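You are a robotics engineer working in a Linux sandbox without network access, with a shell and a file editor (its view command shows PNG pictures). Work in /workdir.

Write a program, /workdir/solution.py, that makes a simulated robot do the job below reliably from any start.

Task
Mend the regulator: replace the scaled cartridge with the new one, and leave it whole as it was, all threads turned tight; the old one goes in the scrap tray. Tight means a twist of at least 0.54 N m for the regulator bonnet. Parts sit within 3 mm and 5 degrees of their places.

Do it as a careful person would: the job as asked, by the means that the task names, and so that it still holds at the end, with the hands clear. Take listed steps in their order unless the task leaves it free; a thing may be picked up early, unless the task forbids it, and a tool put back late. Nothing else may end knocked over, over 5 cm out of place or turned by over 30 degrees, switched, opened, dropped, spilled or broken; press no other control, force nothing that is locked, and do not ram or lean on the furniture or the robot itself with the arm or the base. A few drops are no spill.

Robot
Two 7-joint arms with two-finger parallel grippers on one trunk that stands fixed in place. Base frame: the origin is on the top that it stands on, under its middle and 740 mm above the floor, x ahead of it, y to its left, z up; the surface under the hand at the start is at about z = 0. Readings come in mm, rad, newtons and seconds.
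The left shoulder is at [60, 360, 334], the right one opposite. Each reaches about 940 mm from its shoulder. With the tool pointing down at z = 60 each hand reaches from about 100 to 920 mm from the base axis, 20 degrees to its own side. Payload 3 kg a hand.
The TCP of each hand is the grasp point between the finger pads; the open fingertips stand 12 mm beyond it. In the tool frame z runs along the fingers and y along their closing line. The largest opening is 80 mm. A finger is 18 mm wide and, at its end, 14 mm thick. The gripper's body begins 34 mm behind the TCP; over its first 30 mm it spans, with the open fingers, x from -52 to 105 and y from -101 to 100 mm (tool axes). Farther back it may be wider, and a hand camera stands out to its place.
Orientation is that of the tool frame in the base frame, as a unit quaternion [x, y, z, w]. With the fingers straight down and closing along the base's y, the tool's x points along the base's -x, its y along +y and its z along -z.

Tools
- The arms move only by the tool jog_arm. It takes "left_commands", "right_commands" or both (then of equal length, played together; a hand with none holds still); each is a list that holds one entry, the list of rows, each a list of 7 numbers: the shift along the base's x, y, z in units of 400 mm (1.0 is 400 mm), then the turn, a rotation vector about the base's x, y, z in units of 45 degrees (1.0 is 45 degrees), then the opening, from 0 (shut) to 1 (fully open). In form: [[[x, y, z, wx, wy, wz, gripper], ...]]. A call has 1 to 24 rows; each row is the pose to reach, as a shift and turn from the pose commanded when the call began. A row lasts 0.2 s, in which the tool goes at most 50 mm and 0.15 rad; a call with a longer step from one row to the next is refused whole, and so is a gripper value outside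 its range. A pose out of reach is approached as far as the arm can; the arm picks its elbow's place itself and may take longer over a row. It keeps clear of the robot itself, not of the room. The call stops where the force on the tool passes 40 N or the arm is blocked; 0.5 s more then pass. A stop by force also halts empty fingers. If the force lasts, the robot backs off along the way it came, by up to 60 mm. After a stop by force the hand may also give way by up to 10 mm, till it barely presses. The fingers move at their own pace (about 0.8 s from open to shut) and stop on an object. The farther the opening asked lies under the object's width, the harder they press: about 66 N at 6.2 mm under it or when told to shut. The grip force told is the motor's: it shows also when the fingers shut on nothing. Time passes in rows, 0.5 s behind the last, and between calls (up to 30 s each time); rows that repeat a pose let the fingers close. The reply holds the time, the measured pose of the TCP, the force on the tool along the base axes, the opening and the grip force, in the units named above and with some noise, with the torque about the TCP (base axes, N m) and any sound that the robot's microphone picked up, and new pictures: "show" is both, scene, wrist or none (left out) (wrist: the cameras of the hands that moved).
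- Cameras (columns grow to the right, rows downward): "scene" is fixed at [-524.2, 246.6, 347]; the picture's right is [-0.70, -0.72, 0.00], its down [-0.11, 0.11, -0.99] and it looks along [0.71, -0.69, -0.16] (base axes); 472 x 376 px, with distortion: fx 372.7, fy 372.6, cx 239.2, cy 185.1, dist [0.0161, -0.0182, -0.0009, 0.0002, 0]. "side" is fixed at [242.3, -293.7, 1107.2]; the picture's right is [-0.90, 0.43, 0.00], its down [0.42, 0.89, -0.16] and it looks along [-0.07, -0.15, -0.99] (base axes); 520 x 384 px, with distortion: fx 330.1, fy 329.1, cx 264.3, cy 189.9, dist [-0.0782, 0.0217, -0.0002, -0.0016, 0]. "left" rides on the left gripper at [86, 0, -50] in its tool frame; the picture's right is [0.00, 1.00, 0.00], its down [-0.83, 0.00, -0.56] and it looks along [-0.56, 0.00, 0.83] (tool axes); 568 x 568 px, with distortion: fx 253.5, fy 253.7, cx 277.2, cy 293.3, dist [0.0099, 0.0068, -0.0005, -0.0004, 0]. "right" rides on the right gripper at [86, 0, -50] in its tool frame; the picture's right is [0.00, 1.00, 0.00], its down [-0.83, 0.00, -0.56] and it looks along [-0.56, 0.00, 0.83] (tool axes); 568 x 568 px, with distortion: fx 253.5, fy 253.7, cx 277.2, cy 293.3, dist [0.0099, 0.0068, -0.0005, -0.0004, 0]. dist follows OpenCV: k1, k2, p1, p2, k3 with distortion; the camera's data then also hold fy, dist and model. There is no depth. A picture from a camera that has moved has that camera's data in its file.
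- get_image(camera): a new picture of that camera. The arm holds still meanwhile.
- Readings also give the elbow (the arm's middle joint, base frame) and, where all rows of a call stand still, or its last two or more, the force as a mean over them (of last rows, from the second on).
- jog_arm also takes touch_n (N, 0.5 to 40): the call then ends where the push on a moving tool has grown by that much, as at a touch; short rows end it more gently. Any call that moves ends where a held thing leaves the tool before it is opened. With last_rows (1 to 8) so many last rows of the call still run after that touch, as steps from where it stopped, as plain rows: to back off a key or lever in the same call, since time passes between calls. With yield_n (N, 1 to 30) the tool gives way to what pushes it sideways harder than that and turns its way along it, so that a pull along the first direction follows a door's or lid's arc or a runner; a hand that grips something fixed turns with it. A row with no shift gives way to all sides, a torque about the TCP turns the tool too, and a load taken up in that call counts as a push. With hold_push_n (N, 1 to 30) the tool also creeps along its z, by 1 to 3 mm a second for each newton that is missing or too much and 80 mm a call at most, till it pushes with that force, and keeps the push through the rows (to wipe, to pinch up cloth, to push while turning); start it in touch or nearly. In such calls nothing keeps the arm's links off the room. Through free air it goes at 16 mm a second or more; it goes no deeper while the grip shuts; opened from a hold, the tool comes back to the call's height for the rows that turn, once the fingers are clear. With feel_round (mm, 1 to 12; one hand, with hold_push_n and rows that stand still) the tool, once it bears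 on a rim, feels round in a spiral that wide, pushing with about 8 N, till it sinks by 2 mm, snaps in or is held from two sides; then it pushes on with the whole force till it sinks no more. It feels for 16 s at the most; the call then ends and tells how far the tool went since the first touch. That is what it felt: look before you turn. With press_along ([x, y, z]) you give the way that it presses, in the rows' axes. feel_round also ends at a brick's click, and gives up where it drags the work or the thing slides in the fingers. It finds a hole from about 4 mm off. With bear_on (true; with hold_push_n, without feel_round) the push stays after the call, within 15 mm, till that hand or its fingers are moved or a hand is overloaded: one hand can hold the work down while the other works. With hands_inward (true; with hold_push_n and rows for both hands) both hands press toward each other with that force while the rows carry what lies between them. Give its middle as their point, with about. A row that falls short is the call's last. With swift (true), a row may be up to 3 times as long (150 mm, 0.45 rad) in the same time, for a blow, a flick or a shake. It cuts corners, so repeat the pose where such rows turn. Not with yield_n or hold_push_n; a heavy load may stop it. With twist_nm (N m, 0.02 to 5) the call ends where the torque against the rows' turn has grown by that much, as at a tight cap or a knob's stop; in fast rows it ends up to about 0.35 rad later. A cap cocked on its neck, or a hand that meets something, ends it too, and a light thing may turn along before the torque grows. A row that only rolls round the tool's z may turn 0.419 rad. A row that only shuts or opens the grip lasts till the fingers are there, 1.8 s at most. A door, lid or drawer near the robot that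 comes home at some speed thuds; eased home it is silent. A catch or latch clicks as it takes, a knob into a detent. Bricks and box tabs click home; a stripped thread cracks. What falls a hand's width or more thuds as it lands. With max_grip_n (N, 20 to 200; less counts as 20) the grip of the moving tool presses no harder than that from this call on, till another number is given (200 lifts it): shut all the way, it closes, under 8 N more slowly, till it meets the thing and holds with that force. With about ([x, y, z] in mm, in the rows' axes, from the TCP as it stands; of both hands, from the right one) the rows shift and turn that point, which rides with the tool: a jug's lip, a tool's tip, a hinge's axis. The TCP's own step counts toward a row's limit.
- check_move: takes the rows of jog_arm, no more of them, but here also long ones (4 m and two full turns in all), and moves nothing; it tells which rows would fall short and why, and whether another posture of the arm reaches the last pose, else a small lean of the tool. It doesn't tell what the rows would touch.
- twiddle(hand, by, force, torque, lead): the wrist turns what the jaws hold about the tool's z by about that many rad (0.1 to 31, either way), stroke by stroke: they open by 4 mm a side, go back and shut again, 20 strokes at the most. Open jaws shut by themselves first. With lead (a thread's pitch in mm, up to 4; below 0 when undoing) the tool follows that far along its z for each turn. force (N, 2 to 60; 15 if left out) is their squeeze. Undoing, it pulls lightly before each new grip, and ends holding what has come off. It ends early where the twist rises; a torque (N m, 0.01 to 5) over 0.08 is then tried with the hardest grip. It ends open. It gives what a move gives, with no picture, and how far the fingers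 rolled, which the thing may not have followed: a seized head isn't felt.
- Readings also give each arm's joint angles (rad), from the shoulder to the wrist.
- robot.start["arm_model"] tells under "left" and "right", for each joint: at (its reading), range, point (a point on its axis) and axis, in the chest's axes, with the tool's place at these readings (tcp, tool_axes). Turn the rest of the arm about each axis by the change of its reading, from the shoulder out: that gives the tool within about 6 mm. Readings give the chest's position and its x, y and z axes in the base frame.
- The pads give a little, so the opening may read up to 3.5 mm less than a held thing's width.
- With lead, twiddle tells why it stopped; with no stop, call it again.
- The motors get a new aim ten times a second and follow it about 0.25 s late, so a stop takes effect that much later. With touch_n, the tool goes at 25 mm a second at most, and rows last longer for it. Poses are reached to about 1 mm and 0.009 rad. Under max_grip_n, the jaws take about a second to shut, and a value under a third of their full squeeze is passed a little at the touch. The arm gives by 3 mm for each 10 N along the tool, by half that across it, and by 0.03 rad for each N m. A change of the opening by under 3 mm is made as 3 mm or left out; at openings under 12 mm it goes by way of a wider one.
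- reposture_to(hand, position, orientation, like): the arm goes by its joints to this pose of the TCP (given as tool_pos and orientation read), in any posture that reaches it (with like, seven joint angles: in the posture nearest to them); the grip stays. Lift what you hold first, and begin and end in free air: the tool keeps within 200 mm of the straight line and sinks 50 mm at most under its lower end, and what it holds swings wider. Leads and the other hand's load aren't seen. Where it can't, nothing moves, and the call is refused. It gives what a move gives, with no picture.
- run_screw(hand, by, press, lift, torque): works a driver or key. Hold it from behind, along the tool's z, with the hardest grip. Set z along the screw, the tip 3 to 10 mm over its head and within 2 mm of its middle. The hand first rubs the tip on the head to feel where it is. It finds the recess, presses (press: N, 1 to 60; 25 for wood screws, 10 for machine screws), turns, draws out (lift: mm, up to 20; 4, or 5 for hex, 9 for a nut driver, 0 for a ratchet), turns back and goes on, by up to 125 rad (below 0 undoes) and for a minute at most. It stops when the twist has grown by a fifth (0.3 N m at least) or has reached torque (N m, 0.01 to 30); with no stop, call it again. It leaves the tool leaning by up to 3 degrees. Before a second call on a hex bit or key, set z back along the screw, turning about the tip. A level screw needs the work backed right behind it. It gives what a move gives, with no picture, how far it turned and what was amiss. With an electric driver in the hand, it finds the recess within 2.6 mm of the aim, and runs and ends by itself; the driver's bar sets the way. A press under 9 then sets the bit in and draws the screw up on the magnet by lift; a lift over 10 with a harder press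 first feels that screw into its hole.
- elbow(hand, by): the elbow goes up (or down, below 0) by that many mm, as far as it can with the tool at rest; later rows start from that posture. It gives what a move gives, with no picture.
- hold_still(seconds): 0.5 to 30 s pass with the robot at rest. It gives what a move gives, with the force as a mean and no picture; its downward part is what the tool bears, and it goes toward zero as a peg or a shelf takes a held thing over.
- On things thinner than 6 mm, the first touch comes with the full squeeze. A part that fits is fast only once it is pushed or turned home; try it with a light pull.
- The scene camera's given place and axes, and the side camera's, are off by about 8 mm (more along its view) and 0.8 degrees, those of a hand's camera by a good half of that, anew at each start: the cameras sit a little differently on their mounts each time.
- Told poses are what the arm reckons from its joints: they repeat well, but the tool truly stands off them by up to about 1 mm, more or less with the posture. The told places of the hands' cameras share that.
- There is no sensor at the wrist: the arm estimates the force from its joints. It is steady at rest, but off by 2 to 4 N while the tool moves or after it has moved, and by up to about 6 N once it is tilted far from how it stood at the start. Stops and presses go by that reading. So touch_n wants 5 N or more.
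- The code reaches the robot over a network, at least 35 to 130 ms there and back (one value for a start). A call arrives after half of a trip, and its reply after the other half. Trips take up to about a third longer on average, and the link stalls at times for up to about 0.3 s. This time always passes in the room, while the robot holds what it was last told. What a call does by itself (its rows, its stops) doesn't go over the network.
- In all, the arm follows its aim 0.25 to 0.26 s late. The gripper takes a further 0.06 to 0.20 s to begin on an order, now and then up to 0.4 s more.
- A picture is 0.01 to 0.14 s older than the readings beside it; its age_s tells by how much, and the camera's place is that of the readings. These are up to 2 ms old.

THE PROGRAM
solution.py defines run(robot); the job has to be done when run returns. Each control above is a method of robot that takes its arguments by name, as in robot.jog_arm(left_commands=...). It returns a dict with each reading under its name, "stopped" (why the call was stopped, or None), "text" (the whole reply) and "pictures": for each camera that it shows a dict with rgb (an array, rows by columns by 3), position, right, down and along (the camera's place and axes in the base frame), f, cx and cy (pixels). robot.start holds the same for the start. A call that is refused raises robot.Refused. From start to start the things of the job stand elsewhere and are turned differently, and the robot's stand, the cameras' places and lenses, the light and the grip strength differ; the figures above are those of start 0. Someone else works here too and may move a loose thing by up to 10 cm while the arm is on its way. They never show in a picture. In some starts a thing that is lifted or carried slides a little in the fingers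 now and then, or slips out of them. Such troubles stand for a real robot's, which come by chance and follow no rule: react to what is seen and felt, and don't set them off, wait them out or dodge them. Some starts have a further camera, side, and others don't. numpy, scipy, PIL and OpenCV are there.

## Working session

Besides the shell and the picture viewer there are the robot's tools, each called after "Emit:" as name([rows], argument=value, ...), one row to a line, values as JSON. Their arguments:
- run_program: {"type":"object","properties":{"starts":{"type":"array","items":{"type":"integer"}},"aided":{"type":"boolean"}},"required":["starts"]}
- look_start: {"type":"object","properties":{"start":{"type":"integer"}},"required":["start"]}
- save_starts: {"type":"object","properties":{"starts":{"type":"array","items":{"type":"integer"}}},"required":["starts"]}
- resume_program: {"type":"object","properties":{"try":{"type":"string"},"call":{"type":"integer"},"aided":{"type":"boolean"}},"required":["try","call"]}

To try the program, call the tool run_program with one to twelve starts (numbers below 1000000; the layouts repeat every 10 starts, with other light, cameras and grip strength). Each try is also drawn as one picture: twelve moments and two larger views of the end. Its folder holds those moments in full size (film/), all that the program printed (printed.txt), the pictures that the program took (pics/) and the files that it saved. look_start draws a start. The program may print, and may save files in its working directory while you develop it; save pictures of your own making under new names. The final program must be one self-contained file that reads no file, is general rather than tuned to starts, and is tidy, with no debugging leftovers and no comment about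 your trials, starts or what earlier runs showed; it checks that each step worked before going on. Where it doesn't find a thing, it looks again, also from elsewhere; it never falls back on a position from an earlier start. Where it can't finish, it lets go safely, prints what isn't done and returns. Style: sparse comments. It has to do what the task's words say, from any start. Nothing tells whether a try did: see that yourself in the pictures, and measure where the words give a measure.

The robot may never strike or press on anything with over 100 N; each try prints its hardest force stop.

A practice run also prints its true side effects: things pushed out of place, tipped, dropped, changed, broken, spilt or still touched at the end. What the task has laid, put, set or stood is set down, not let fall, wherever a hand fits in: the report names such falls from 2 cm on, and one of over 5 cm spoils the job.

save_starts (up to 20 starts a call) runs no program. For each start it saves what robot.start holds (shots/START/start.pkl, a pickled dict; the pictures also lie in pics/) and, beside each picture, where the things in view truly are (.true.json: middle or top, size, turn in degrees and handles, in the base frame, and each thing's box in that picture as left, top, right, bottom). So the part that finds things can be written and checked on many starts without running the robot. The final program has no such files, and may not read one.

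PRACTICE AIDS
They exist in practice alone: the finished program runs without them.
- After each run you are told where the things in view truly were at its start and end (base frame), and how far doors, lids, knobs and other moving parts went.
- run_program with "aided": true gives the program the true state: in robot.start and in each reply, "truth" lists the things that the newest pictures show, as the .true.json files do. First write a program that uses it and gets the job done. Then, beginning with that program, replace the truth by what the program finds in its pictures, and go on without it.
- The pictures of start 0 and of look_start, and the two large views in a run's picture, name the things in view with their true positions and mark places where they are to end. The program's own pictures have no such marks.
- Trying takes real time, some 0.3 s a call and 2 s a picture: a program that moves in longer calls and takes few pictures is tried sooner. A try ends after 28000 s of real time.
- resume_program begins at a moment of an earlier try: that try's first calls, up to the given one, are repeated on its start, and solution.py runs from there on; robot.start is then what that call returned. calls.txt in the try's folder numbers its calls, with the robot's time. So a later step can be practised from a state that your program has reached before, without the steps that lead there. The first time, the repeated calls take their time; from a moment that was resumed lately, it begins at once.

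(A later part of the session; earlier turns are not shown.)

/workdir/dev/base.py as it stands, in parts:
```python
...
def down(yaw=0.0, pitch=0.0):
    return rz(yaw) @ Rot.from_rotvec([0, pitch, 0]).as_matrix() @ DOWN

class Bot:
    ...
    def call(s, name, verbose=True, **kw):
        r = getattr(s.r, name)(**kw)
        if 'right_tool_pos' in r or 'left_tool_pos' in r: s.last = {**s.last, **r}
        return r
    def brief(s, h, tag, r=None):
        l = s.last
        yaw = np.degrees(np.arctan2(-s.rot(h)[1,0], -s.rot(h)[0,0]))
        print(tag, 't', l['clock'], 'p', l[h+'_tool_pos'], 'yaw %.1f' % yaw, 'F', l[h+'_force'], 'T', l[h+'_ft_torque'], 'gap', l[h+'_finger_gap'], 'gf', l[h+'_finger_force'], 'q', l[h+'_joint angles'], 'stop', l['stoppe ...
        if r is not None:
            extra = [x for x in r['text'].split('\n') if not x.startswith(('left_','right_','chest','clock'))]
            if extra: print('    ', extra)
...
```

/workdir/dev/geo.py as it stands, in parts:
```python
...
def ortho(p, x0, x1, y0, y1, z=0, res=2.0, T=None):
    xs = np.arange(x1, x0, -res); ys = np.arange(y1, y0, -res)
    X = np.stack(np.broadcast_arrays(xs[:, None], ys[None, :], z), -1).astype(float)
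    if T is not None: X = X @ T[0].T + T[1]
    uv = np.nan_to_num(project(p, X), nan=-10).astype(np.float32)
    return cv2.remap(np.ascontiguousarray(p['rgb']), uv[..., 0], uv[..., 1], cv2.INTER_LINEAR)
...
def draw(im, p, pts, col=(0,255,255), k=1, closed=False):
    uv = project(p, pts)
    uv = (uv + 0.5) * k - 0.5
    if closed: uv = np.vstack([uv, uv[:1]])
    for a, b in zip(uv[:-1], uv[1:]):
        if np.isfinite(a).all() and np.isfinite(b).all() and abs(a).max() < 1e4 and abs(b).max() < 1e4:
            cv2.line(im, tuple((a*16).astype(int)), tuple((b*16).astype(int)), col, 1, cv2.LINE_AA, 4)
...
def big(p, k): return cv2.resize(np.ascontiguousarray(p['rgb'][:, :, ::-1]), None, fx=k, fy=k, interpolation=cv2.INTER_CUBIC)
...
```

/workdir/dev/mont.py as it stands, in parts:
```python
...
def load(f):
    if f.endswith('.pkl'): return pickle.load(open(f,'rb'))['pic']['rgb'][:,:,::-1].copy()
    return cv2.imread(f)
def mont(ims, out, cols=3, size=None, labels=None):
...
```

View /workdir/view/a.png

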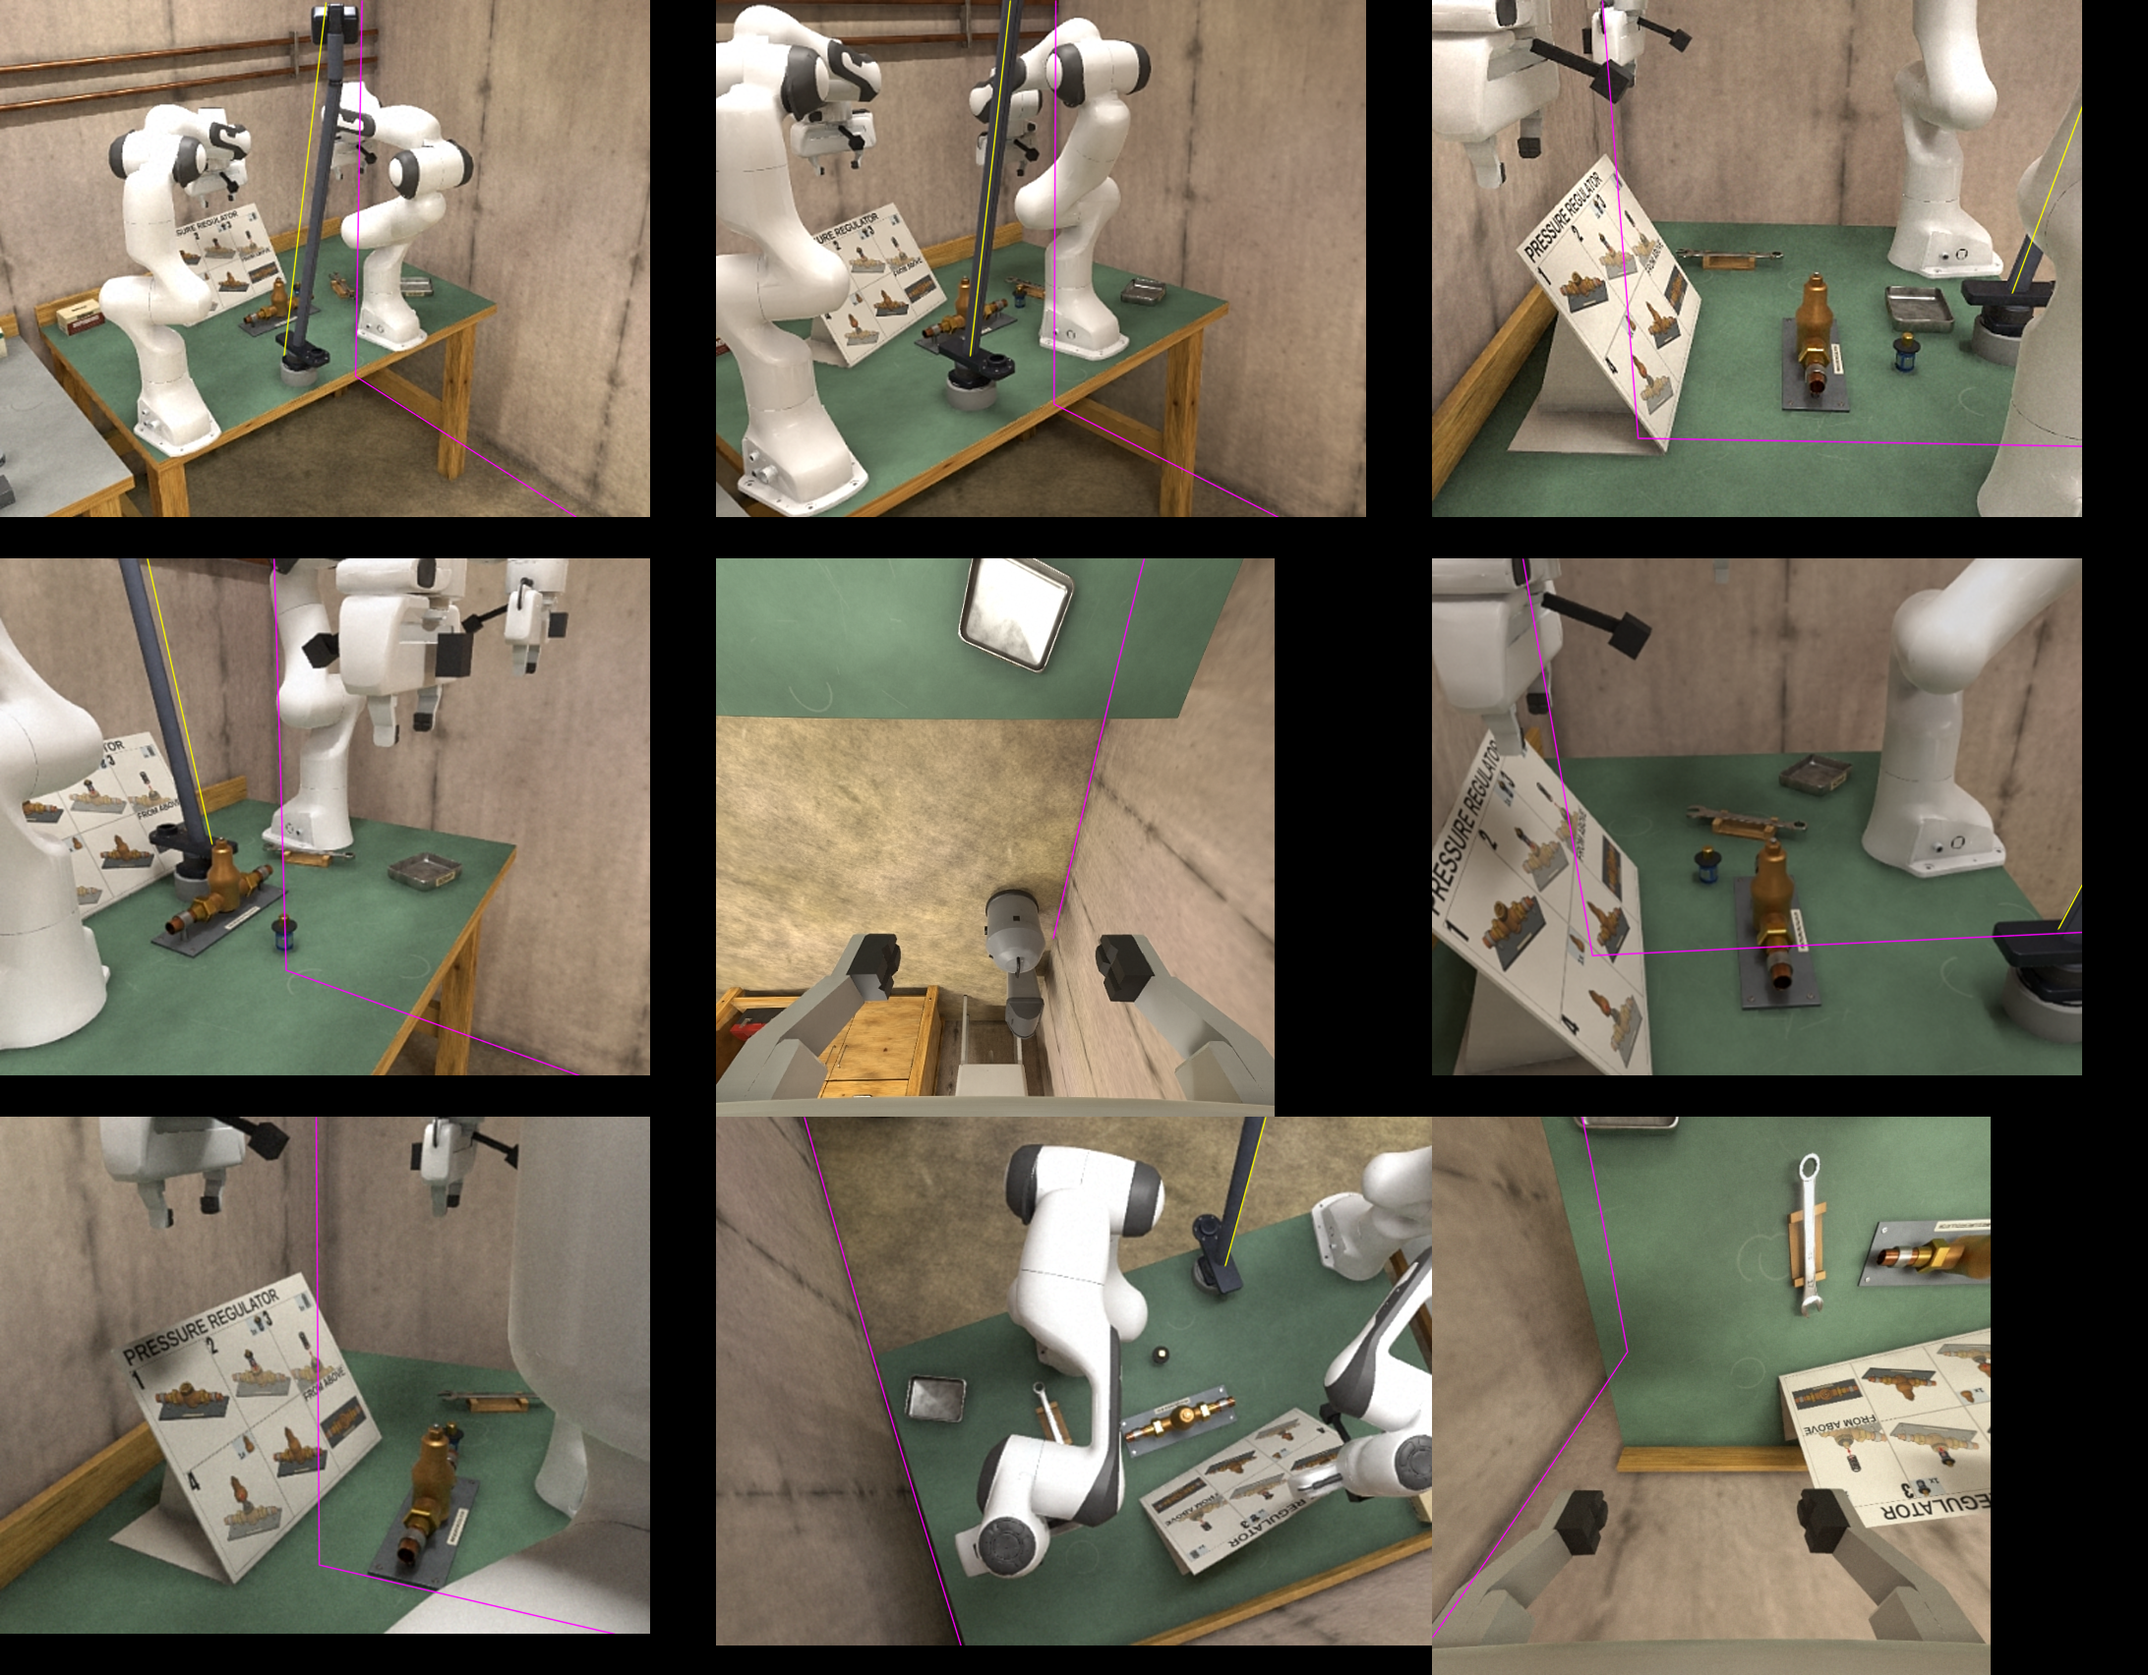

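```bash
cd /workdir; cat > dev/kin.py <<'EOF'
import numpy as np
from scipy.spatial.transform import Rotation as Rot

def skew(a):
    return np.array([[0, -a[2], a[1]], [a[2], 0, -a[0]], [-a[1], a[0], 0]])

class Arm:
    def __init__(s, start, name):
        m = start['arm_model'][name]
        s.name = name
        chest, A = np.array(start['chest position'], float), np.array(start['chest axes'], float)
        s.at, (s.lo, s.hi) = np.array(m['at']), np.array(m['range']).T
        s.point = np.array(m['point']) @ A + chest
        s.axis = np.array(m['axis']) @ A
        s.axis /= np.linalg.norm(s.axis, axis=1)[:, None]
        s.tcp = np.array(m['tcp']) @ A + chest
        s.tool = Rot.from_matrix((np.array(m['tool_axes']) @ A).T).as_matrix()
        s.K = np.array([skew(a) for a in s.axis]); s.KK = s.K @ s.K
        P, a = s.point, s.axis
        S, E, W = P[1], P[3], P[5]
        up = (P[2]-S)/np.linalg.norm(P[2]-S)
        fore = a[4]*np.sign(a[4] @ (W-E))
        tz = s.tool[:, 2]; F = s.tcp - 207*tz
        T = lambda x, y, z: s.tcp + s.tool @ [x, y, z]
        caps = [(1, S-60*a[1], S+60*a[1], 65, 3), (2, S+90*up, S+225*up, 62, 3), (3, E-55*a[3], E+55*a[3], 60, 3),
                (4, W-310*fore, W-215*fore, 60, 3), (5, W-160*fore+65*a[5], W-60*fore+85*a[5], 42, 3), (5, W+80*a[5], W, 52, 3),
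                (6, F-35*tz, F+65*tz, 50, 3),
                (7, T(0,-68,-66), T(0,68,-66), 38, 5), (7, T(0,-72,-56), T(0,72,-56), 30, 2), (7, T(0,0,-105), T(0,0,-105), 48, 1),
                (7, T(40,0,-75), T(86,0,-54), 22, 3), (7, T(-40,0,-55), T(-40,0,-55), 22, 1)]
        s.link = np.concatenate([[c[0]]*c[4] for c in caps])
        s.ball = np.concatenate([np.linspace(c[1], c[2], c[4]) for c in caps])
        s.rad = np.concatenate([[c[3]]*c[4] for c in caps]).astype(float)
    def frames(s, q):
        q = np.atleast_2d(q); d = q - s.at; n = len(q)
        R = np.empty((n, 8, 3, 3)); t = np.zeros((n, 8, 3)); R[:, 0] = np.eye(3)
        for j in range(7):
            Rj = np.eye(3) + np.sin(d[:, j])[:, None, None]*s.K[j] + (1-np.cos(d[:, j]))[:, None, None]*s.KK[j]
            R[:, j+1] = R[:, j] @ Rj
            t[:, j+1] = t[:, j] + R[:, j] @ s.point[j] - R[:, j+1] @ s.point[j]
        return R, t
    def fk(s, q):
        R, t = s.frames(q)
        return R[:, 7] @ s.tcp + t[:, 7], R[:, 7] @ s.tool
    def balls(s, q):
        R, t = s.frames(q)
        return np.einsum('nkij,kj->nki', R[:, s.link], s.ball) + t[:, s.link]
    def jac(s, q):
        R, t = s.frames(q)
        p = R[:, 7] @ s.tcp + t[:, 7]
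        ax = np.einsum('nkij,kj->nki', R[:, :7], s.axis); pt = np.einsum('nkij,kj->nki', R[:, :7], s.point) + t[:, :7]
        J = np.concatenate([np.cross(ax, p[:, None]-pt), ax], 2).transpose(0, 2, 1)
        return p, R[:, 7] @ s.tool, J
    def ik(s, q, p, R, iters=30, L=300.0):
        q = np.array(np.atleast_2d(q), float)
        for _ in range(iters):
            p0, R0, J = s.jac(q)
            e = np.concatenate([(p-p0)/L, Rot.from_matrix(R @ R0.transpose(0, 2, 1)).as_rotvec()], 1)
            J[:, :3] /= L
            dq = (J.transpose(0, 2, 1) @ np.linalg.solve(J @ J.transpose(0, 2, 1) + 1e-4*np.eye(6), e[..., None]))[..., 0]
            dq *= np.minimum(1, 0.5/np.maximum(abs(dq).max(1), 1e-9))[:, None]
            q = np.clip(q+dq, s.lo, s.hi)
        return q, np.linalg.norm(e, axis=1)*L
EOF
python3 - <<'EOF'
import sys,re; sys.path.insert(0,'dev')
from geo import *; from mont import mont; from kin import *
d=pickle.load(open('shots/3/start.pkl','rb'))
A=Arm(d,'right')
prev=None
for f in ['runs/003_start3/printed.txt','runs/005_start3/printed.txt','runs/006_start3/printed.txt']:
  prev=None
  for line in open(f):
    m=re.search(r' p (\[.*?\]) yaw (\S+).* q (\[.*?\])',line)
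    if m:
        p=np.array(eval(m[1]));q=np.array(eval(m[3]))
        pf,Rf=A.fk(q)
        out=''
        if prev is not None:
            p0,R0=A.fk(prev); qq=prev
            w=Rot.from_matrix(Rf[0]@R0[0].T).as_rotvec()
            for t in np.linspace(0,1,20)[1:]:
                qq,e=A.ik(qq,p0[0]+t*(pf[0]-p0[0]),Rot.from_rotvec(w*t).as_matrix()@R0[0],3)
            out=(qq[0]-q).round(2), abs(q-prev).max().round(2)
        print(p,(pf[0]-p).round(1),out); prev=q
ims=[]
for s,c in [(4,'scene'),(8,'scene'),(3,'scene'),(7,'scene'),(2,'side'),(9,'side')]:
    d=pickle.load(open(f'shots/{s}/start.pkl','rb')); p=d['pictures'][c]; k=1.4; im=big(p,k)
    for h in ('left','right'):
        A=Arm(d,h); B=A.balls(d[h+'_joint angles'])[0]
        for c_,r in zip(B,A.rad):
            v=c_-p['position']; v/=np.linalg.norm(v); e1=np.cross(v,[0.1,0.2,1]);e1/=np.linalg.norm(e1);e2=np.cross(v,e1)
            a=np.linspace(0,2*np.pi,30)[:,None]
            draw(im,p,c_+r*(np.cos(a)*e1+np.sin(a)*e2),(0,0,255),k)
    ims.append(im)
mont(ims,'view/a.png',3)
EOF
```

```text
[ 399.2 -129.9  379.4] [ 0.2 -0.3 -0.2] 
[301.7  49.7 301. ] [ 0.1  0.2 -0. ] (array([ 0.01,  0.  , -0.01,  0.  , -0.  , -0.  ,  0.  ]), np.float64(0.43))
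[301.   50.4 199.2] [ 0.2 -0.3  0. ] (array([ 0.,  0., -0.,  0., -0., -0.,  0.]), np.float64(0.29))
[361.5  49.3 200.5] [-0.2  0.2  0.1] (array([-0.,  0.,  0., -0., -0.,  0.,  0.]), np.float64(0.12))
[300.5  50.5 164.7] [ 0.5 -0.3  0.1] (array([-0.,  0.,  0., -0., -0.,  0.,  0.]), np.float64(0.13))
[301.   49.8 200.4] [-0.1  0.2  0.5] (array([ 0.,  0., -0.,  0., -0., -0.,  0.]), np.float64(0.1))
[165.   61.8 199.7] [ 0.5 -0.5 -0. ] (array([ 0.,  0., -0.,  0., -0., -0.,  0.]), np.float64(1.37))
[165.2  62.1  74.9] [-0.1  0.3  0.1] (array([ 0.01, -0.  , -0.01,  0.  ,  0.01, -0.  , -0.01]), np.float64(0.5))
[164.3  22.1  60.6] [ 0.   0.3 -0. ] (array([ 0., -0., -0.,  0.,  0., -0., -0.]), np.float64(0.11))
[165.4  22.2 199.2] [ 0.4 -0.5  0.1] (array([ 0.03,  0.01, -0.03,  0.  , -0.01, -0.  ,  0.01]), np.float64(0.7))
[302.5 -20.2 140.3] [-0.5  0.1  0.2] (array([-0., -0.,  0., -0.,  0.,  0., -0.]), np.float64(0.27))
[300.  -19.6 199.9] [-0.2  0.3  0.2] (array([ 0.,  0., -0.,  0., -0., -0.,  0.]), np.float64(0.19))
[230.6  29.3 200.4] [ 0.5 -0.   0.1] (array([-0.01, -0.  ,  0.01, -0.  ,  0.  ,  0.  , -0.  ]), np.float64(1.72))
[231.1  30.5 109.6] [0.1 0.3 0.3] (array([ 0.01, -0.  , -0.01,  0.  ,  0.01, -0.  , -0.  ]), np.float64(0.49))
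[230.7  29.4 250. ] [-0.6 -0.  -0. ] (array([-0.03, -0.01,  0.03, -0.  ,  0.02,  0.  , -0.01]), np.float64(0.57))
[301.2  49.6 129.8] [ 0.1 -0.3 -0.2] 
[301.3  49.2 141.8] [-0.1  0.2  0.3] (array([ 0., -0., -0.,  0.,  0., -0., -0.]), np.float64(0.06))
[301.   49.4 154.2] [-0.4  0.3  0.3] (array([ 0., -0., -0.,  0.,  0., -0., -0.]), np.float64(0.06))
[301.5  49.1 166.1] [-0.3  0.1  0.2] (array([ 0., -0., -0.,  0.,  0., -0., -0.]), np.float64(0.06))
[301.7  49.1 178.3] [-0.3 -0.  -0.1] (array([ 0., -0., -0.,  0.,  0., -0., -0.]), np.float64(0.06))
[301.4  49.1 217.9] [-0.6  0.1 -0.2] (array([-0., -0.,  0.,  0.,  0., -0., -0.]), np.float64(0.2))
[301.4  49.3 218.4] [-0.2  0.6  0.4] (array([ 0.01,  0.  , -0.01, -0.  , -0.01,  0.  ,  0.  ]), np.float64(1.18))
[ 300.4 -100.   219.6] [ 0.  -0.3  0.2] (array([ 0.,  0., -0., -0., -0.,  0.,  0.]), np.float64(1.56))
[ 299.2 -160.3   80.5] [-0.3  0.5  0.2] (array([-0.03, -0.  ,  0.03,  0.  ,  0.02, -0.  , -0.01]), np.float64(0.65))
[ 300.  -159.4   53.4] [-0.6  0.7  0.2] (array([-0.13,  0.02,  0.11,  0.01, -0.1 , -0.03,  0.07]), np.float64(1.17))
[ 299.9 -159.5   53.3] [-0.1  0.3  0.3] (array([ 0., -0., -0., -0.,  0.,  0., -0.]), np.float64(0.0))
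[ 300.4 -159.2  202.9] [-0.2 -0.1 -0.2] (array([ 0.22,  0.19, -0.24,  0.03, -0.24, -0.17,  0.18]), np.float64(1.38))
[300.6  49.5 200.5] [-0.3  0.3  0.4] (array([-0.01, -0.13, -0.02, -0.01,  0.09,  0.1 , -0.05]), np.float64(1.84))
[361.4  49.6 160. ] [-0.2  0.5  0. ] (array([ 0.  , -0.02, -0.01, -0.  ,  0.01,  0.01, -0.01]), np.float64(0.28))
[301.2  50.7 140.7] [-0.6  0.9  0.2] (array([ 0.01, -0.05, -0.02, -0.  ,  0.04,  0.04, -0.02]), np.float64(0.17))
[250.5  50.  109.3] [-0.2  0.1  0.2] (array([ 0.02, -0.06, -0.02, -0.01,  0.05,  0.05, -0.02]), np.float64(0.11))
[251.4  49.2 200.2] [0.3 0.1 0.4] (array([-0.  , -0.01,  0.  , -0.  ,  0.01,  0.  , -0.  ]), np.float64(0.33))
[302.   50.5 160.2] [0.4 0.1 0.3] 
[301.   49.8 107.7] [-0.2  0.   0.3] (array([ 0.  , -0.  , -0.  , -0.  ,  0.01,  0.  , -0.  ]), np.float64(0.26))
[300.9  49.8 107.6] [-0.1  0.   0.4] (array([-0.,  0.,  0.,  0., -0., -0.,  0.]), np.float64(0.0))
[301.1  49.6 117.6] [0.2 0.1 0.4] (array([-0.,  0.,  0.,  0., -0., -0.,  0.]), np.float64(0.04))
[300.3  49.5 167.5] [-0.2  0.1 -0.1] (array([ 0.  , -0.01, -0.  , -0.  ,  0.01,  0.  , -0.  ]), np.float64(0.26))
[390.6 -89.9 168.9] [-0.6 -0.3 -0.5] (array([-0., -0.,  0., -0.,  0.,  0., -0.]), np.float64(0.35))
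[390.1 -89.6  44.3] [ 0.4 -0.9  0.1] (array([-0.04,  0.02,  0.03,  0.  , -0.04, -0.02,  0.02]), np.float64(0.94))
[389.9 -89.4  29.7] [-0.5  0.  -0.5] (array([-0.,  0.,  0.,  0., -0., -0.,  0.]), np.float64(0.07))
[389.9 -89.4  29.6] [-0.5  0.  -0.4] (array([0., 0., 0., 0., 0., 0., 0.]), np.float64(0.0))
[389.7 -89.9 168.7] [-0.3  0.1  0.5] (array([ 0.01,  0.01, -0.01,  0.  , -0.01, -0.  ,  0.01]), np.float64(1.0))
[301.4 120.1 160.4] [ 0.2 -0.2  0.6] (array([-0.,  0.,  0.,  0., -0., -0.,  0.]), np.float64(0.62))
[300.7  50.5 130.5] [-0.3 -0.3 -0.4] (array([-0.,  0.,  0.,  0., -0., -0.,  0.]), np.float64(0.22))
[301.5  49.3  91.8] [0.4 0.3 0.3] (array([-0.,  0.,  0.,  0., -0., -0.,  0.]), np.float64(0.17))
[301.3  49.3  91.7] [ 0.4 -0.8 -0.2] (array([ 0., -0., -0., -0.,  0.,  0., -0.]), np.float64(0.0))
[301.3  49.3  91.7] [ 0.4 -0.8 -0.2] (array([0., 0., 0., 0., 0., 0., 0.]), np.float64(0.0))
[301.3  49.3  91.8] [-0.  -0.  -0.1] (array([-0.,  0.,  0.,  0., -0., -0.,  0.]), np.float64(0.0))
[301.3  48.8  93.7] [-0.1  0.3  0.4] (array([ 0., -0., -0., -0.,  0.,  0., -0.]), np.float64(0.01))
[301.6  49.3  95.5] [ 0.1 -0.4 -0. ] (array([-0.,  0.,  0.,  0., -0., -0.,  0.]), np.float64(0.01))
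[301.6  49.5  97.5] [-0.3  0.1  0.3] (array([-0.,  0.,  0.,  0., -0., -0.,  0.]), np.float64(0.01))
[301.5  49.2  99.6] [0.1 0.3 0.5] (array([ 0., -0., -0., -0.,  0.,  0., -0.]), np.float64(0.01))
[301.6  49.4 102. ] [0.  0.1 0.1] (array([-0.,  0.,  0.,  0., -0., -0.,  0.]), np.float64(0.01))
[301.6  49.  103.6] [-0.7  0.4  0.2] (array([-0.,  0.,  0.,  0., -0., -0.,  0.]), np.float64(0.01))
[301.5  49.6 157.9] [-0.4  0.4  0.1] (array([ 0., -0., -0., -0.,  0.,  0., -0.]), np.float64(0.26))
[301.6 120.7 179.8] [0.1 0.2 0.6] (array([ 0., -0., -0., -0.,  0.,  0., -0.]), np.float64(0.23))
[ 115.9 -109.7  169.6] [ 0.1 -0.3 -0.2] (array([ 0.32,  0.69, -0.4 ,  0.  , -0.43, -0.69,  0.26]), np.float64(1.26))
[ 116.4 -107.7  148.3] [0.1 0.2 0.6] (array([ 0.01,  0.14, -0.04,  0.  , -0.05, -0.14,  0.01]), np.float64(0.15))
[ 116.7 -107.   128. ] [-0.4  0.3 -0.1] (array([ 0.  , -0.1 ,  0.03,  0.  ,  0.04,  0.1 ,  0.  ]), np.float64(0.13))
[ 116.7 -107.   128. ] [-0.4  0.3 -0.1] (array([0., 0., 0., 0., 0., 0., 0.]), np.float64(0.0))
[ 116.4 -108.3  248.8] [-0.1 -0.4 -0.5] (array([-0.11, -0.18,  0.05, -0.02,  0.08,  0.17, -0.09]), np.float64(0.56))
[300.4 136.5 148.8] [-0.3  0.5  0.1] (array([-1.12, -1.57,  0.95, -0.09,  1.69,  0.59, -1.04]), np.float64(1.89))
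[302.2  49.6 130.2] [-0.4  0.3  0.1] (array([-0.,  0.,  0., -0., -0.,  0.,  0.]), np.float64(0.28))
[301.1  50.  180.6] [0.1 0.6 0.4] (array([ 0., -0., -0.,  0.,  0., -0., -0.]), np.float64(0.24))
```

View /workdir/view/a.png

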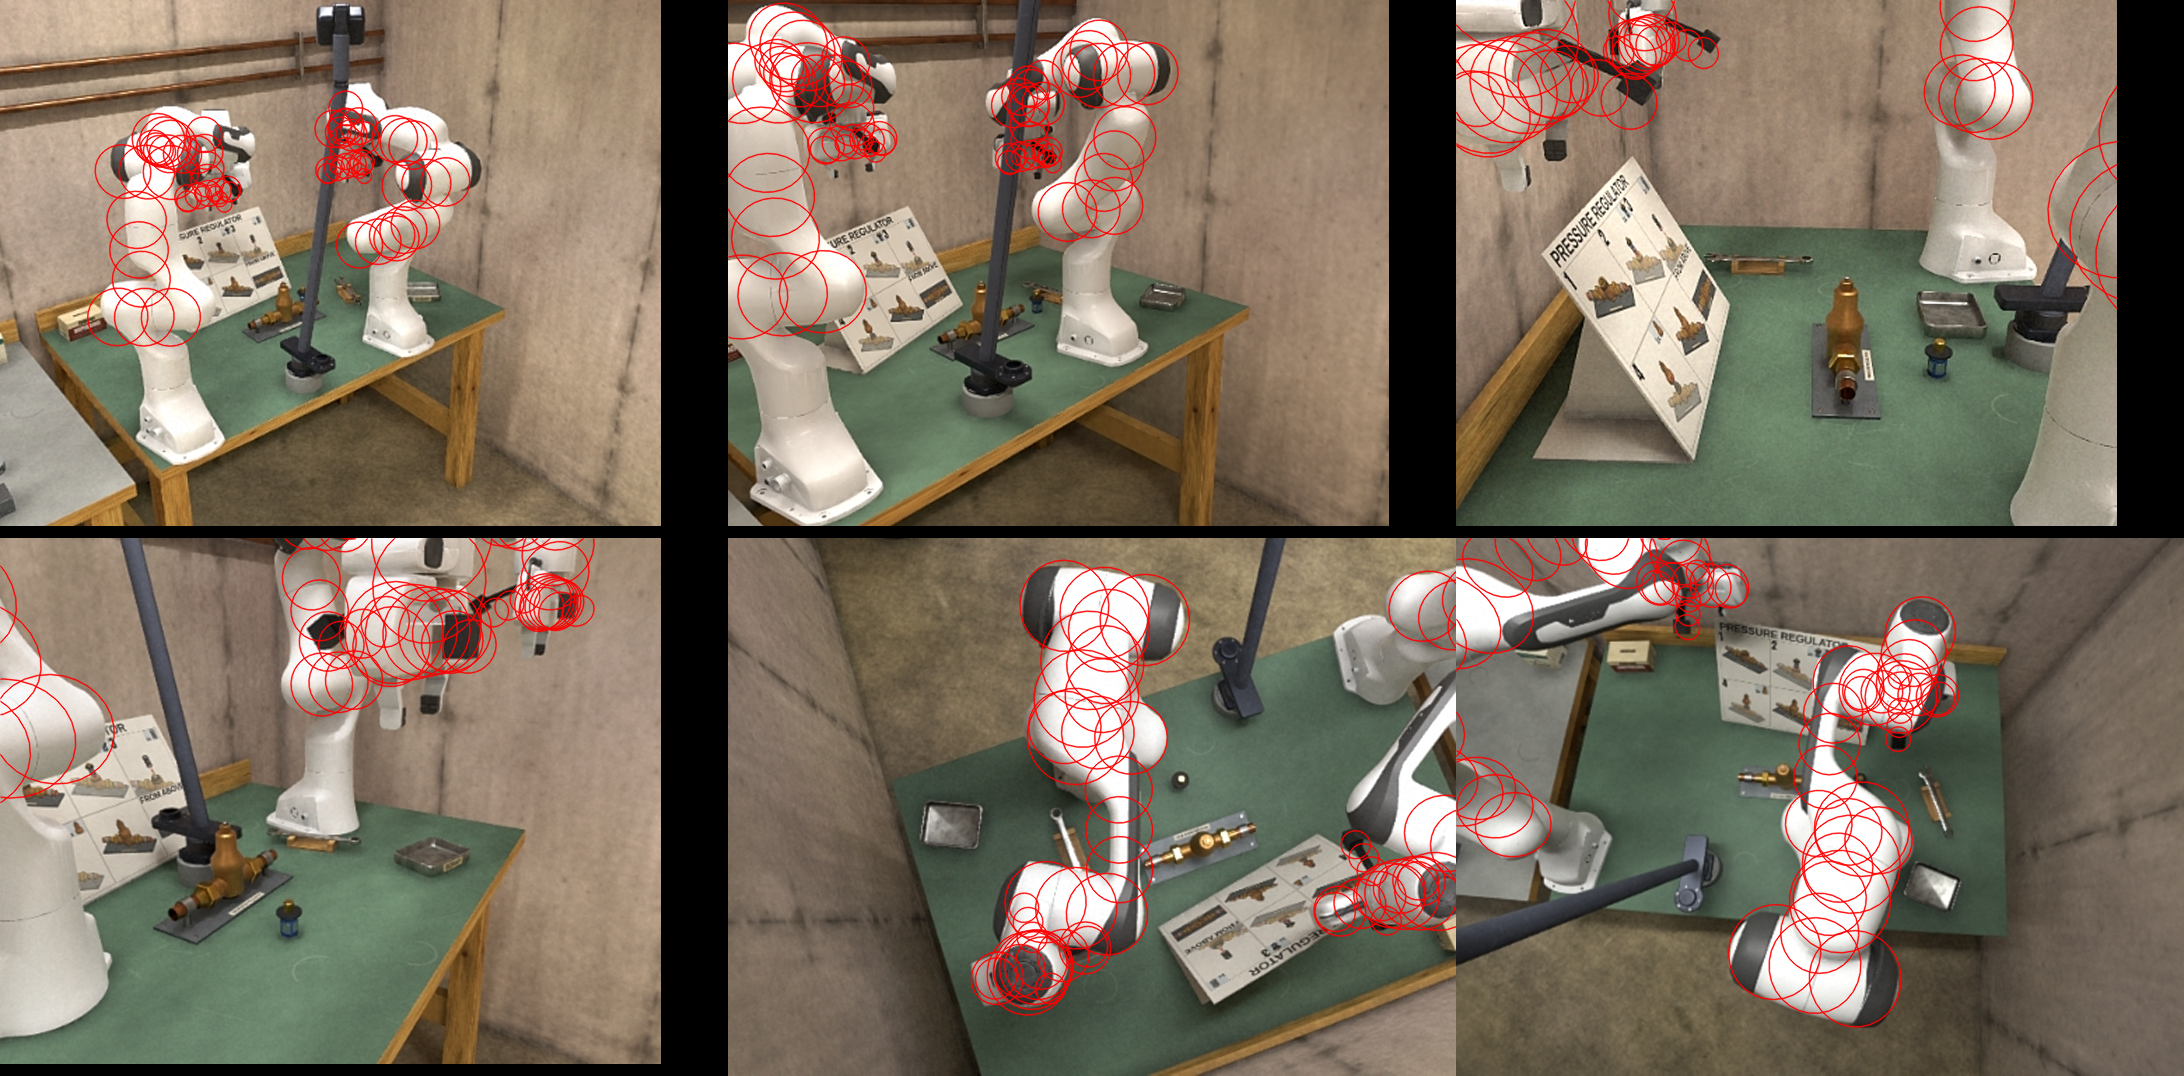

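```bash
cd /workdir; python3 - <<'EOF'
import re
s=open('dev/kin.py').read()
s=s.replace("(5, W-160*fore+65*a[5], W-60*fore+85*a[5], 42, 3), (5, W+80*a[5], W, 52, 3)","(5, W-160*fore+65*side, W-60*fore+85*side, 42, 3), (5, W+80*side, W, 52, 3)")
s=s.replace("        tz = s.tool","        side = -a[5] if name == 'left' else a[5]\n        tz = s.tool")
open('dev/kin.py','w').write(s)
import sys; sys.path.insert(0,'dev')
from geo import *; from mont import mont; from kin import *
ims=[]
for s,c in [(4,'scene'),(3,'side'),(7,'side'),(8,'side'),(2,'side'),(9,'side')]:
    d=pickle.load(open(f'shots/{s}/start.pkl','rb')); p=d['pictures'][c]; k=1.2; im=big(p,k)
    for h in ('left',):
        A=Arm(d,h); B=A.balls(d[h+'_joint angles'])[0]
        for c_,r in zip(B,A.rad):
            v=c_-p['position']; v/=np.linalg.norm(v); e1=np.cross(v,[0.1,0.2,1]);e1/=np.linalg.norm(e1);e2=np.cross(v,e1)
            a=np.linspace(0,2*np.pi,30)[:,None]
            draw(im,p,c_+r*(np.cos(a)*e1+np.sin(a)*e2),(0,0,255),k)
    ims.append(im)
mont(ims,'view/a.png',3)
EOF
cat > dev/e5.py <<'EOF'
def run(robot):
    b = Bot(robot); h = 'right'
    A = Arm(robot.start, h)
    def go(q, tag):
        p, R = A.fk(q); t0 = b.last['clock']; q0 = np.array(b.last[h+'_joint angles'])
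        try:
            r = b.call('reposture_to', hand=h, position=p[0].tolist(), orientation=Rot.from_matrix(R[0]).as_quat().tolist(), like=[float(x) for x in q])
            print(tag, 'want', p[0].round(1), np.round(q, 3), 'dq', abs(q-q0).max().round(2), 'dt %.1f' % (r['clock']-t0)); b.brief(h, '   ', r)
        except robot.Refused as e:
            print(tag, 'want', p[0].round(1), np.round(q, 3), 'REFUSED', e)
    q = np.array(b.last[h+'_joint angles'])
    go(q+[0,0,0,0,0,0,-0.5], 'a')
    go(q+[-0.3,-0.2,0.3,0,0.1,0,-0.5], 'b')
    go(q+[-0.3,-0.2,0.3,0,0.1,0,-2.5], 'c')
    go(q+[-1.3,-0.5,0.3,0.2,0.1,0,-0.5], 'd')
    q1, e = A.ik(b.last[h+'_joint angles'], np.array([300., -100, 300]), down(0), 60); go(q1[0], 'e')
    rng = np.random.default_rng(0)
    Q, e = A.ik(rng.uniform(A.lo, A.hi, (300, 7)), np.array([300., -100, 300]), down(0), 80)
    Q = Q[(e < .1) & (np.minimum(Q-A.lo, A.hi-Q).min(1) > .2)]
    for x in Q[:3]: go(x, 'f')
    go(q1[0], 'g')
    q2, e = A.ik(q1, np.array([600., 0, 150]), down(0), 60)
    print(robot.check_move(right_commands=[[[0.75,0.25,-0.375,0,0,0,1]]])['text'])
    print(robot.check_move(right_commands=[[[-0.6,0.25,-0.375,0,0,0,1]]])['text'])
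    print(robot.check_move(right_commands=[[[-0.46,-0.02,-0.6,0,0,0,1]]])['text'])
    q2, e = A.ik(q1, np.array([400., -200, -30]), down(0), 60); go(q2[0], 'under the table')
EOF
cat dev/base.py dev/kin.py dev/e5.py | sed '/under the table/d' > solution.py
```

```text
(no output)
```

Emit:
run_program(starts=[3], aided=true)

```text
start 3: the program ran to its end; ended at 26 s after 12 calls; force stops 0; side effects: none; picture: runs/007_start3/film.png
truly, at the start (base frame, mm): new cartridge middle [165.0, 62.0, 28.0], turned -28.0 degrees; regulator bonnet middle [301.0, 50.0, 106.0], turned -90.0 degrees; scrap tray top [116.0, -109.0, 4.0], turned 89.0 degrees; leaflet middle [583.0, 70.0, 133.0], turned -90.0 degrees; diaphragm box middle [661.0, 550.0, 30.0], turned -86.0 degrees; bonnet spanner middle [451.0, -310.0, 22.0], turned 0.0 degrees; tool rest middle [451.0, -310.0, 10.0], turned 0.0 degrees
truly, at the end (base frame, mm): new cartridge middle [165.0, 62.0, 28.0], turned -28.0 degrees; regulator bonnet middle [301.0, 50.0, 106.0], turned -90.0 degrees; scrap tray top [116.0, -109.0, 4.0], turned 89.0 degrees; scrap tray middle [116.0, -109.0, 13.0], turned 89.0 degrees; bonnet spanner middle [451.0, -310.0, 22.0], turned 0.0 degrees; leaflet middle [583.0, 70.0, 133.0], turned -90.0 degrees; tool rest middle [451.0, -310.0, 10.0], turned 0.0 degrees; diaphragm box middle [661.0, 550.0, 30.0], turned -86.0 degrees
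03.4, -133.4, 377.3] yaw 28.7 F [-0.3, -0.9, 2.4] T [0.2, 0.15, 0.0] gap 79.9 gf 0.1 q [0.291, 0.096, 0.108, 1.831, -0.01, 1.215, -0.099] stop None
b want [ 577.2 -121.   488.9] [ 0.011 -0.106  0.387  1.833  0.09   1.215 -0.099] dq 0.28 dt 1.2
    t 2.6 p [577.0, -120.9, 489.4] yaw 27.1 F [-0.9, -0.7, 0.2] T [0.18, -0.01, -0.08] gap 79.9 gf 0.0 q [0.03, -0.105, 0.37, 1.831, 0.089, 1.216, -0.098] stop None
c want [ 577.3 -121.   488.9] [ 0.011 -0.106  0.387  1.833  0.09   1.215 -2.099] dq 2.0 dt 3.4
    t 6.0 p [577.2, -121.4, 488.6] yaw 141.7 F [-0.5, 1.6, -0.7] T [0.03, 0.08, 0.11] gap 79.9 gf 0.0 q [0.134, -0.103, 0.271, 1.836, 0.077, 1.211, -2.093] stop None
d want [ 481.5 -613.1  529. ] [-0.989 -0.406  0.387  2.033  0.09   1.215 -0.099] dq 1.99 dt 3.5
    t 9.5 p [481.4, -614.0, 529.3] yaw -29.9 F [0.8, 2.0, -1.0] T [-0.08, 0.26, 0.09] gap 79.9 gf 0.0 q [-0.983, -0.403, 0.38, 2.03, 0.087, 1.218, -0.096] stop None
e want [ 300. -100.  300.] [-0.316 -1.095  0.997  2.638  0.859  1.402  0.107] dq 0.77 dt 1.8
    t 11.3 p [299.6, -100.1, 300.1] yaw 0.1 F [-1.2, 0.4, -1.1] T [0.02, -0.03, 0.08] gap 79.9 gf 0.0 q [-0.307, -1.089, 0.993, 2.641, 0.855, 1.393, 0.112] stop None
f want [ 300. -100.  300.] [-1.787  0.652  2.628  2.701 -0.35   1.055  1.111] dq 1.74 dt 4.5
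    t 15.8 p [299.6, -99.6, 299.8] yaw -0.1 F [0.5, 0.0, -1.0] T [0.13, 0.21, 0.11] gap 79.9 gf 0.2 q [-1.721, 0.675, 2.566, 2.698, -0.396, 1.068, 1.152] stop None
f want [ 300. -100.  300.] [-0.965  1.414  2.079  2.604 -1.052  1.684  1.709] dq 0.76 dt 1.9
    t 17.7 p [300.3, -99.6, 299.3] yaw 0.1 F [-1.0, -0.9, 0.5] T [0.2, -0.08, 0.11] gap 79.9 gf 0.0 q [-0.993, 1.365, 2.082, 2.609, -1.028, 1.637, 1.686] stop None
f want [ 300. -100.  300.] [ 1.311 -0.639 -0.472  2.703 -0.318  1.046  1.086] dq 2.55 dt 5.2
    t 22.9 p [300.4, -99.6, 300.2] yaw -0.1 F [0.8, 1.6, 0.1] T [-0.07, 0.09, 0.08] gap 79.9 gf 0.1 q [1.283, -0.632, -0.445, 2.705, -0.298, 1.037, 1.072] stop None
g want [ 300. -100.  300.] [-0.316 -1.095  0.997  2.638  0.859  1.402  0.107] dq 1.6 dt 3.2
    t 26.1 p [300.2, -100.1, 299.9] yaw 0.3 F [-0.7, 0.2, 0.2] T [0.11, -0.08, 0.14] gap 79.9 gf 0.0 q [-0.276, -1.045, 0.976, 2.644, 0.822, 1.36, 0.136] stop None
every row is in reach
right hand would fall short: row 1 (row 1: the arm would meet the robot's body; short by 51.0 mm and 0.0 rad; no clear posture reaches the last pose from here; it does with the tool turned by [-0.367, 0.367, 0.0] rad about the base axes)
every row is in reach
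```

View /workdir/view/a.png

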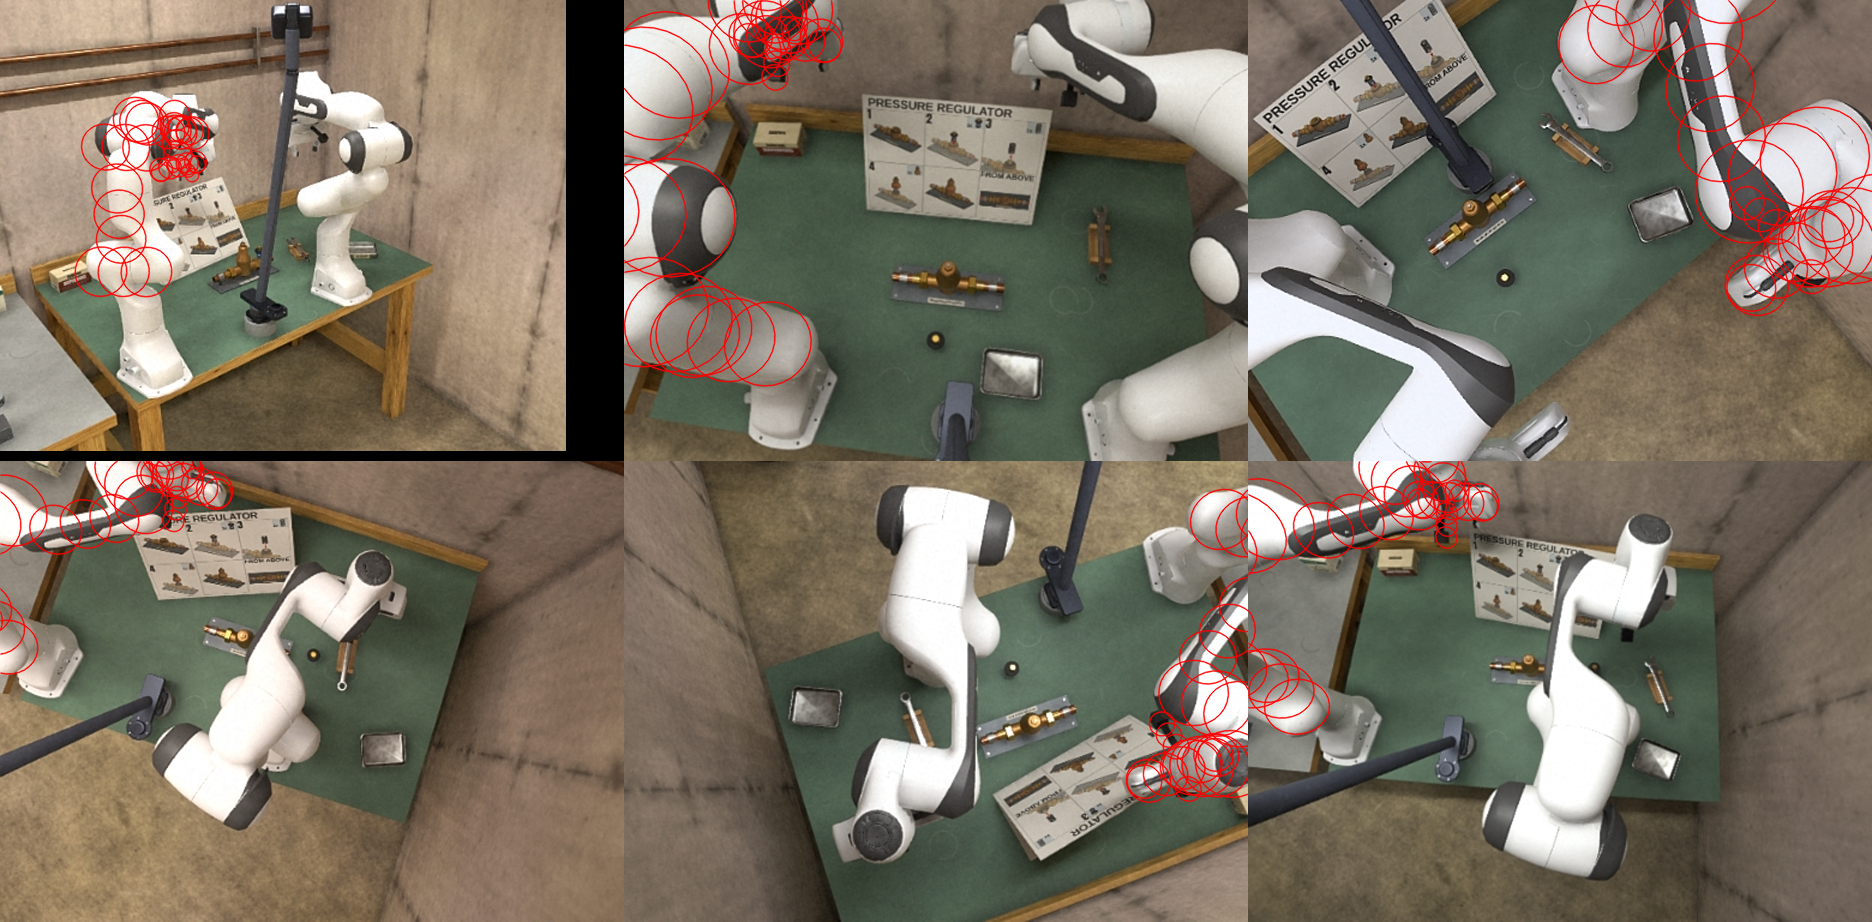

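```bash
cd /workdir; python3 - <<'EOF'
import sys; sys.path.insert(0,'dev')
from geo import *; from mont import mont
P=lambda f: pickle.load(open(f,'rb'))['pic']
ims=[]
for f in ['003_start3/a1','003_start3/a2','003_start3/a7','004_start3/b0']:
    p=P('runs/'+f+'.pkl'); o=ortho(p,231,371,-100,200,5,0.2)[:,:,::-1].copy()
    for v in range(-150,151,10):
        c=int((150-v)/.2); cv2.line(o,(c,0),(c,12 if v%50 else 700),(255,255,0),1)
    for v in range(-70,71,10):
        c=int((70-v)/.2); cv2.line(o,(0,c),(12 if v%50 else 1500,c),(255,255,0),1)
    ims.append(o)
mont(ims,'view/a.png',2,1000)
EOF
```

```text
(no output)
```

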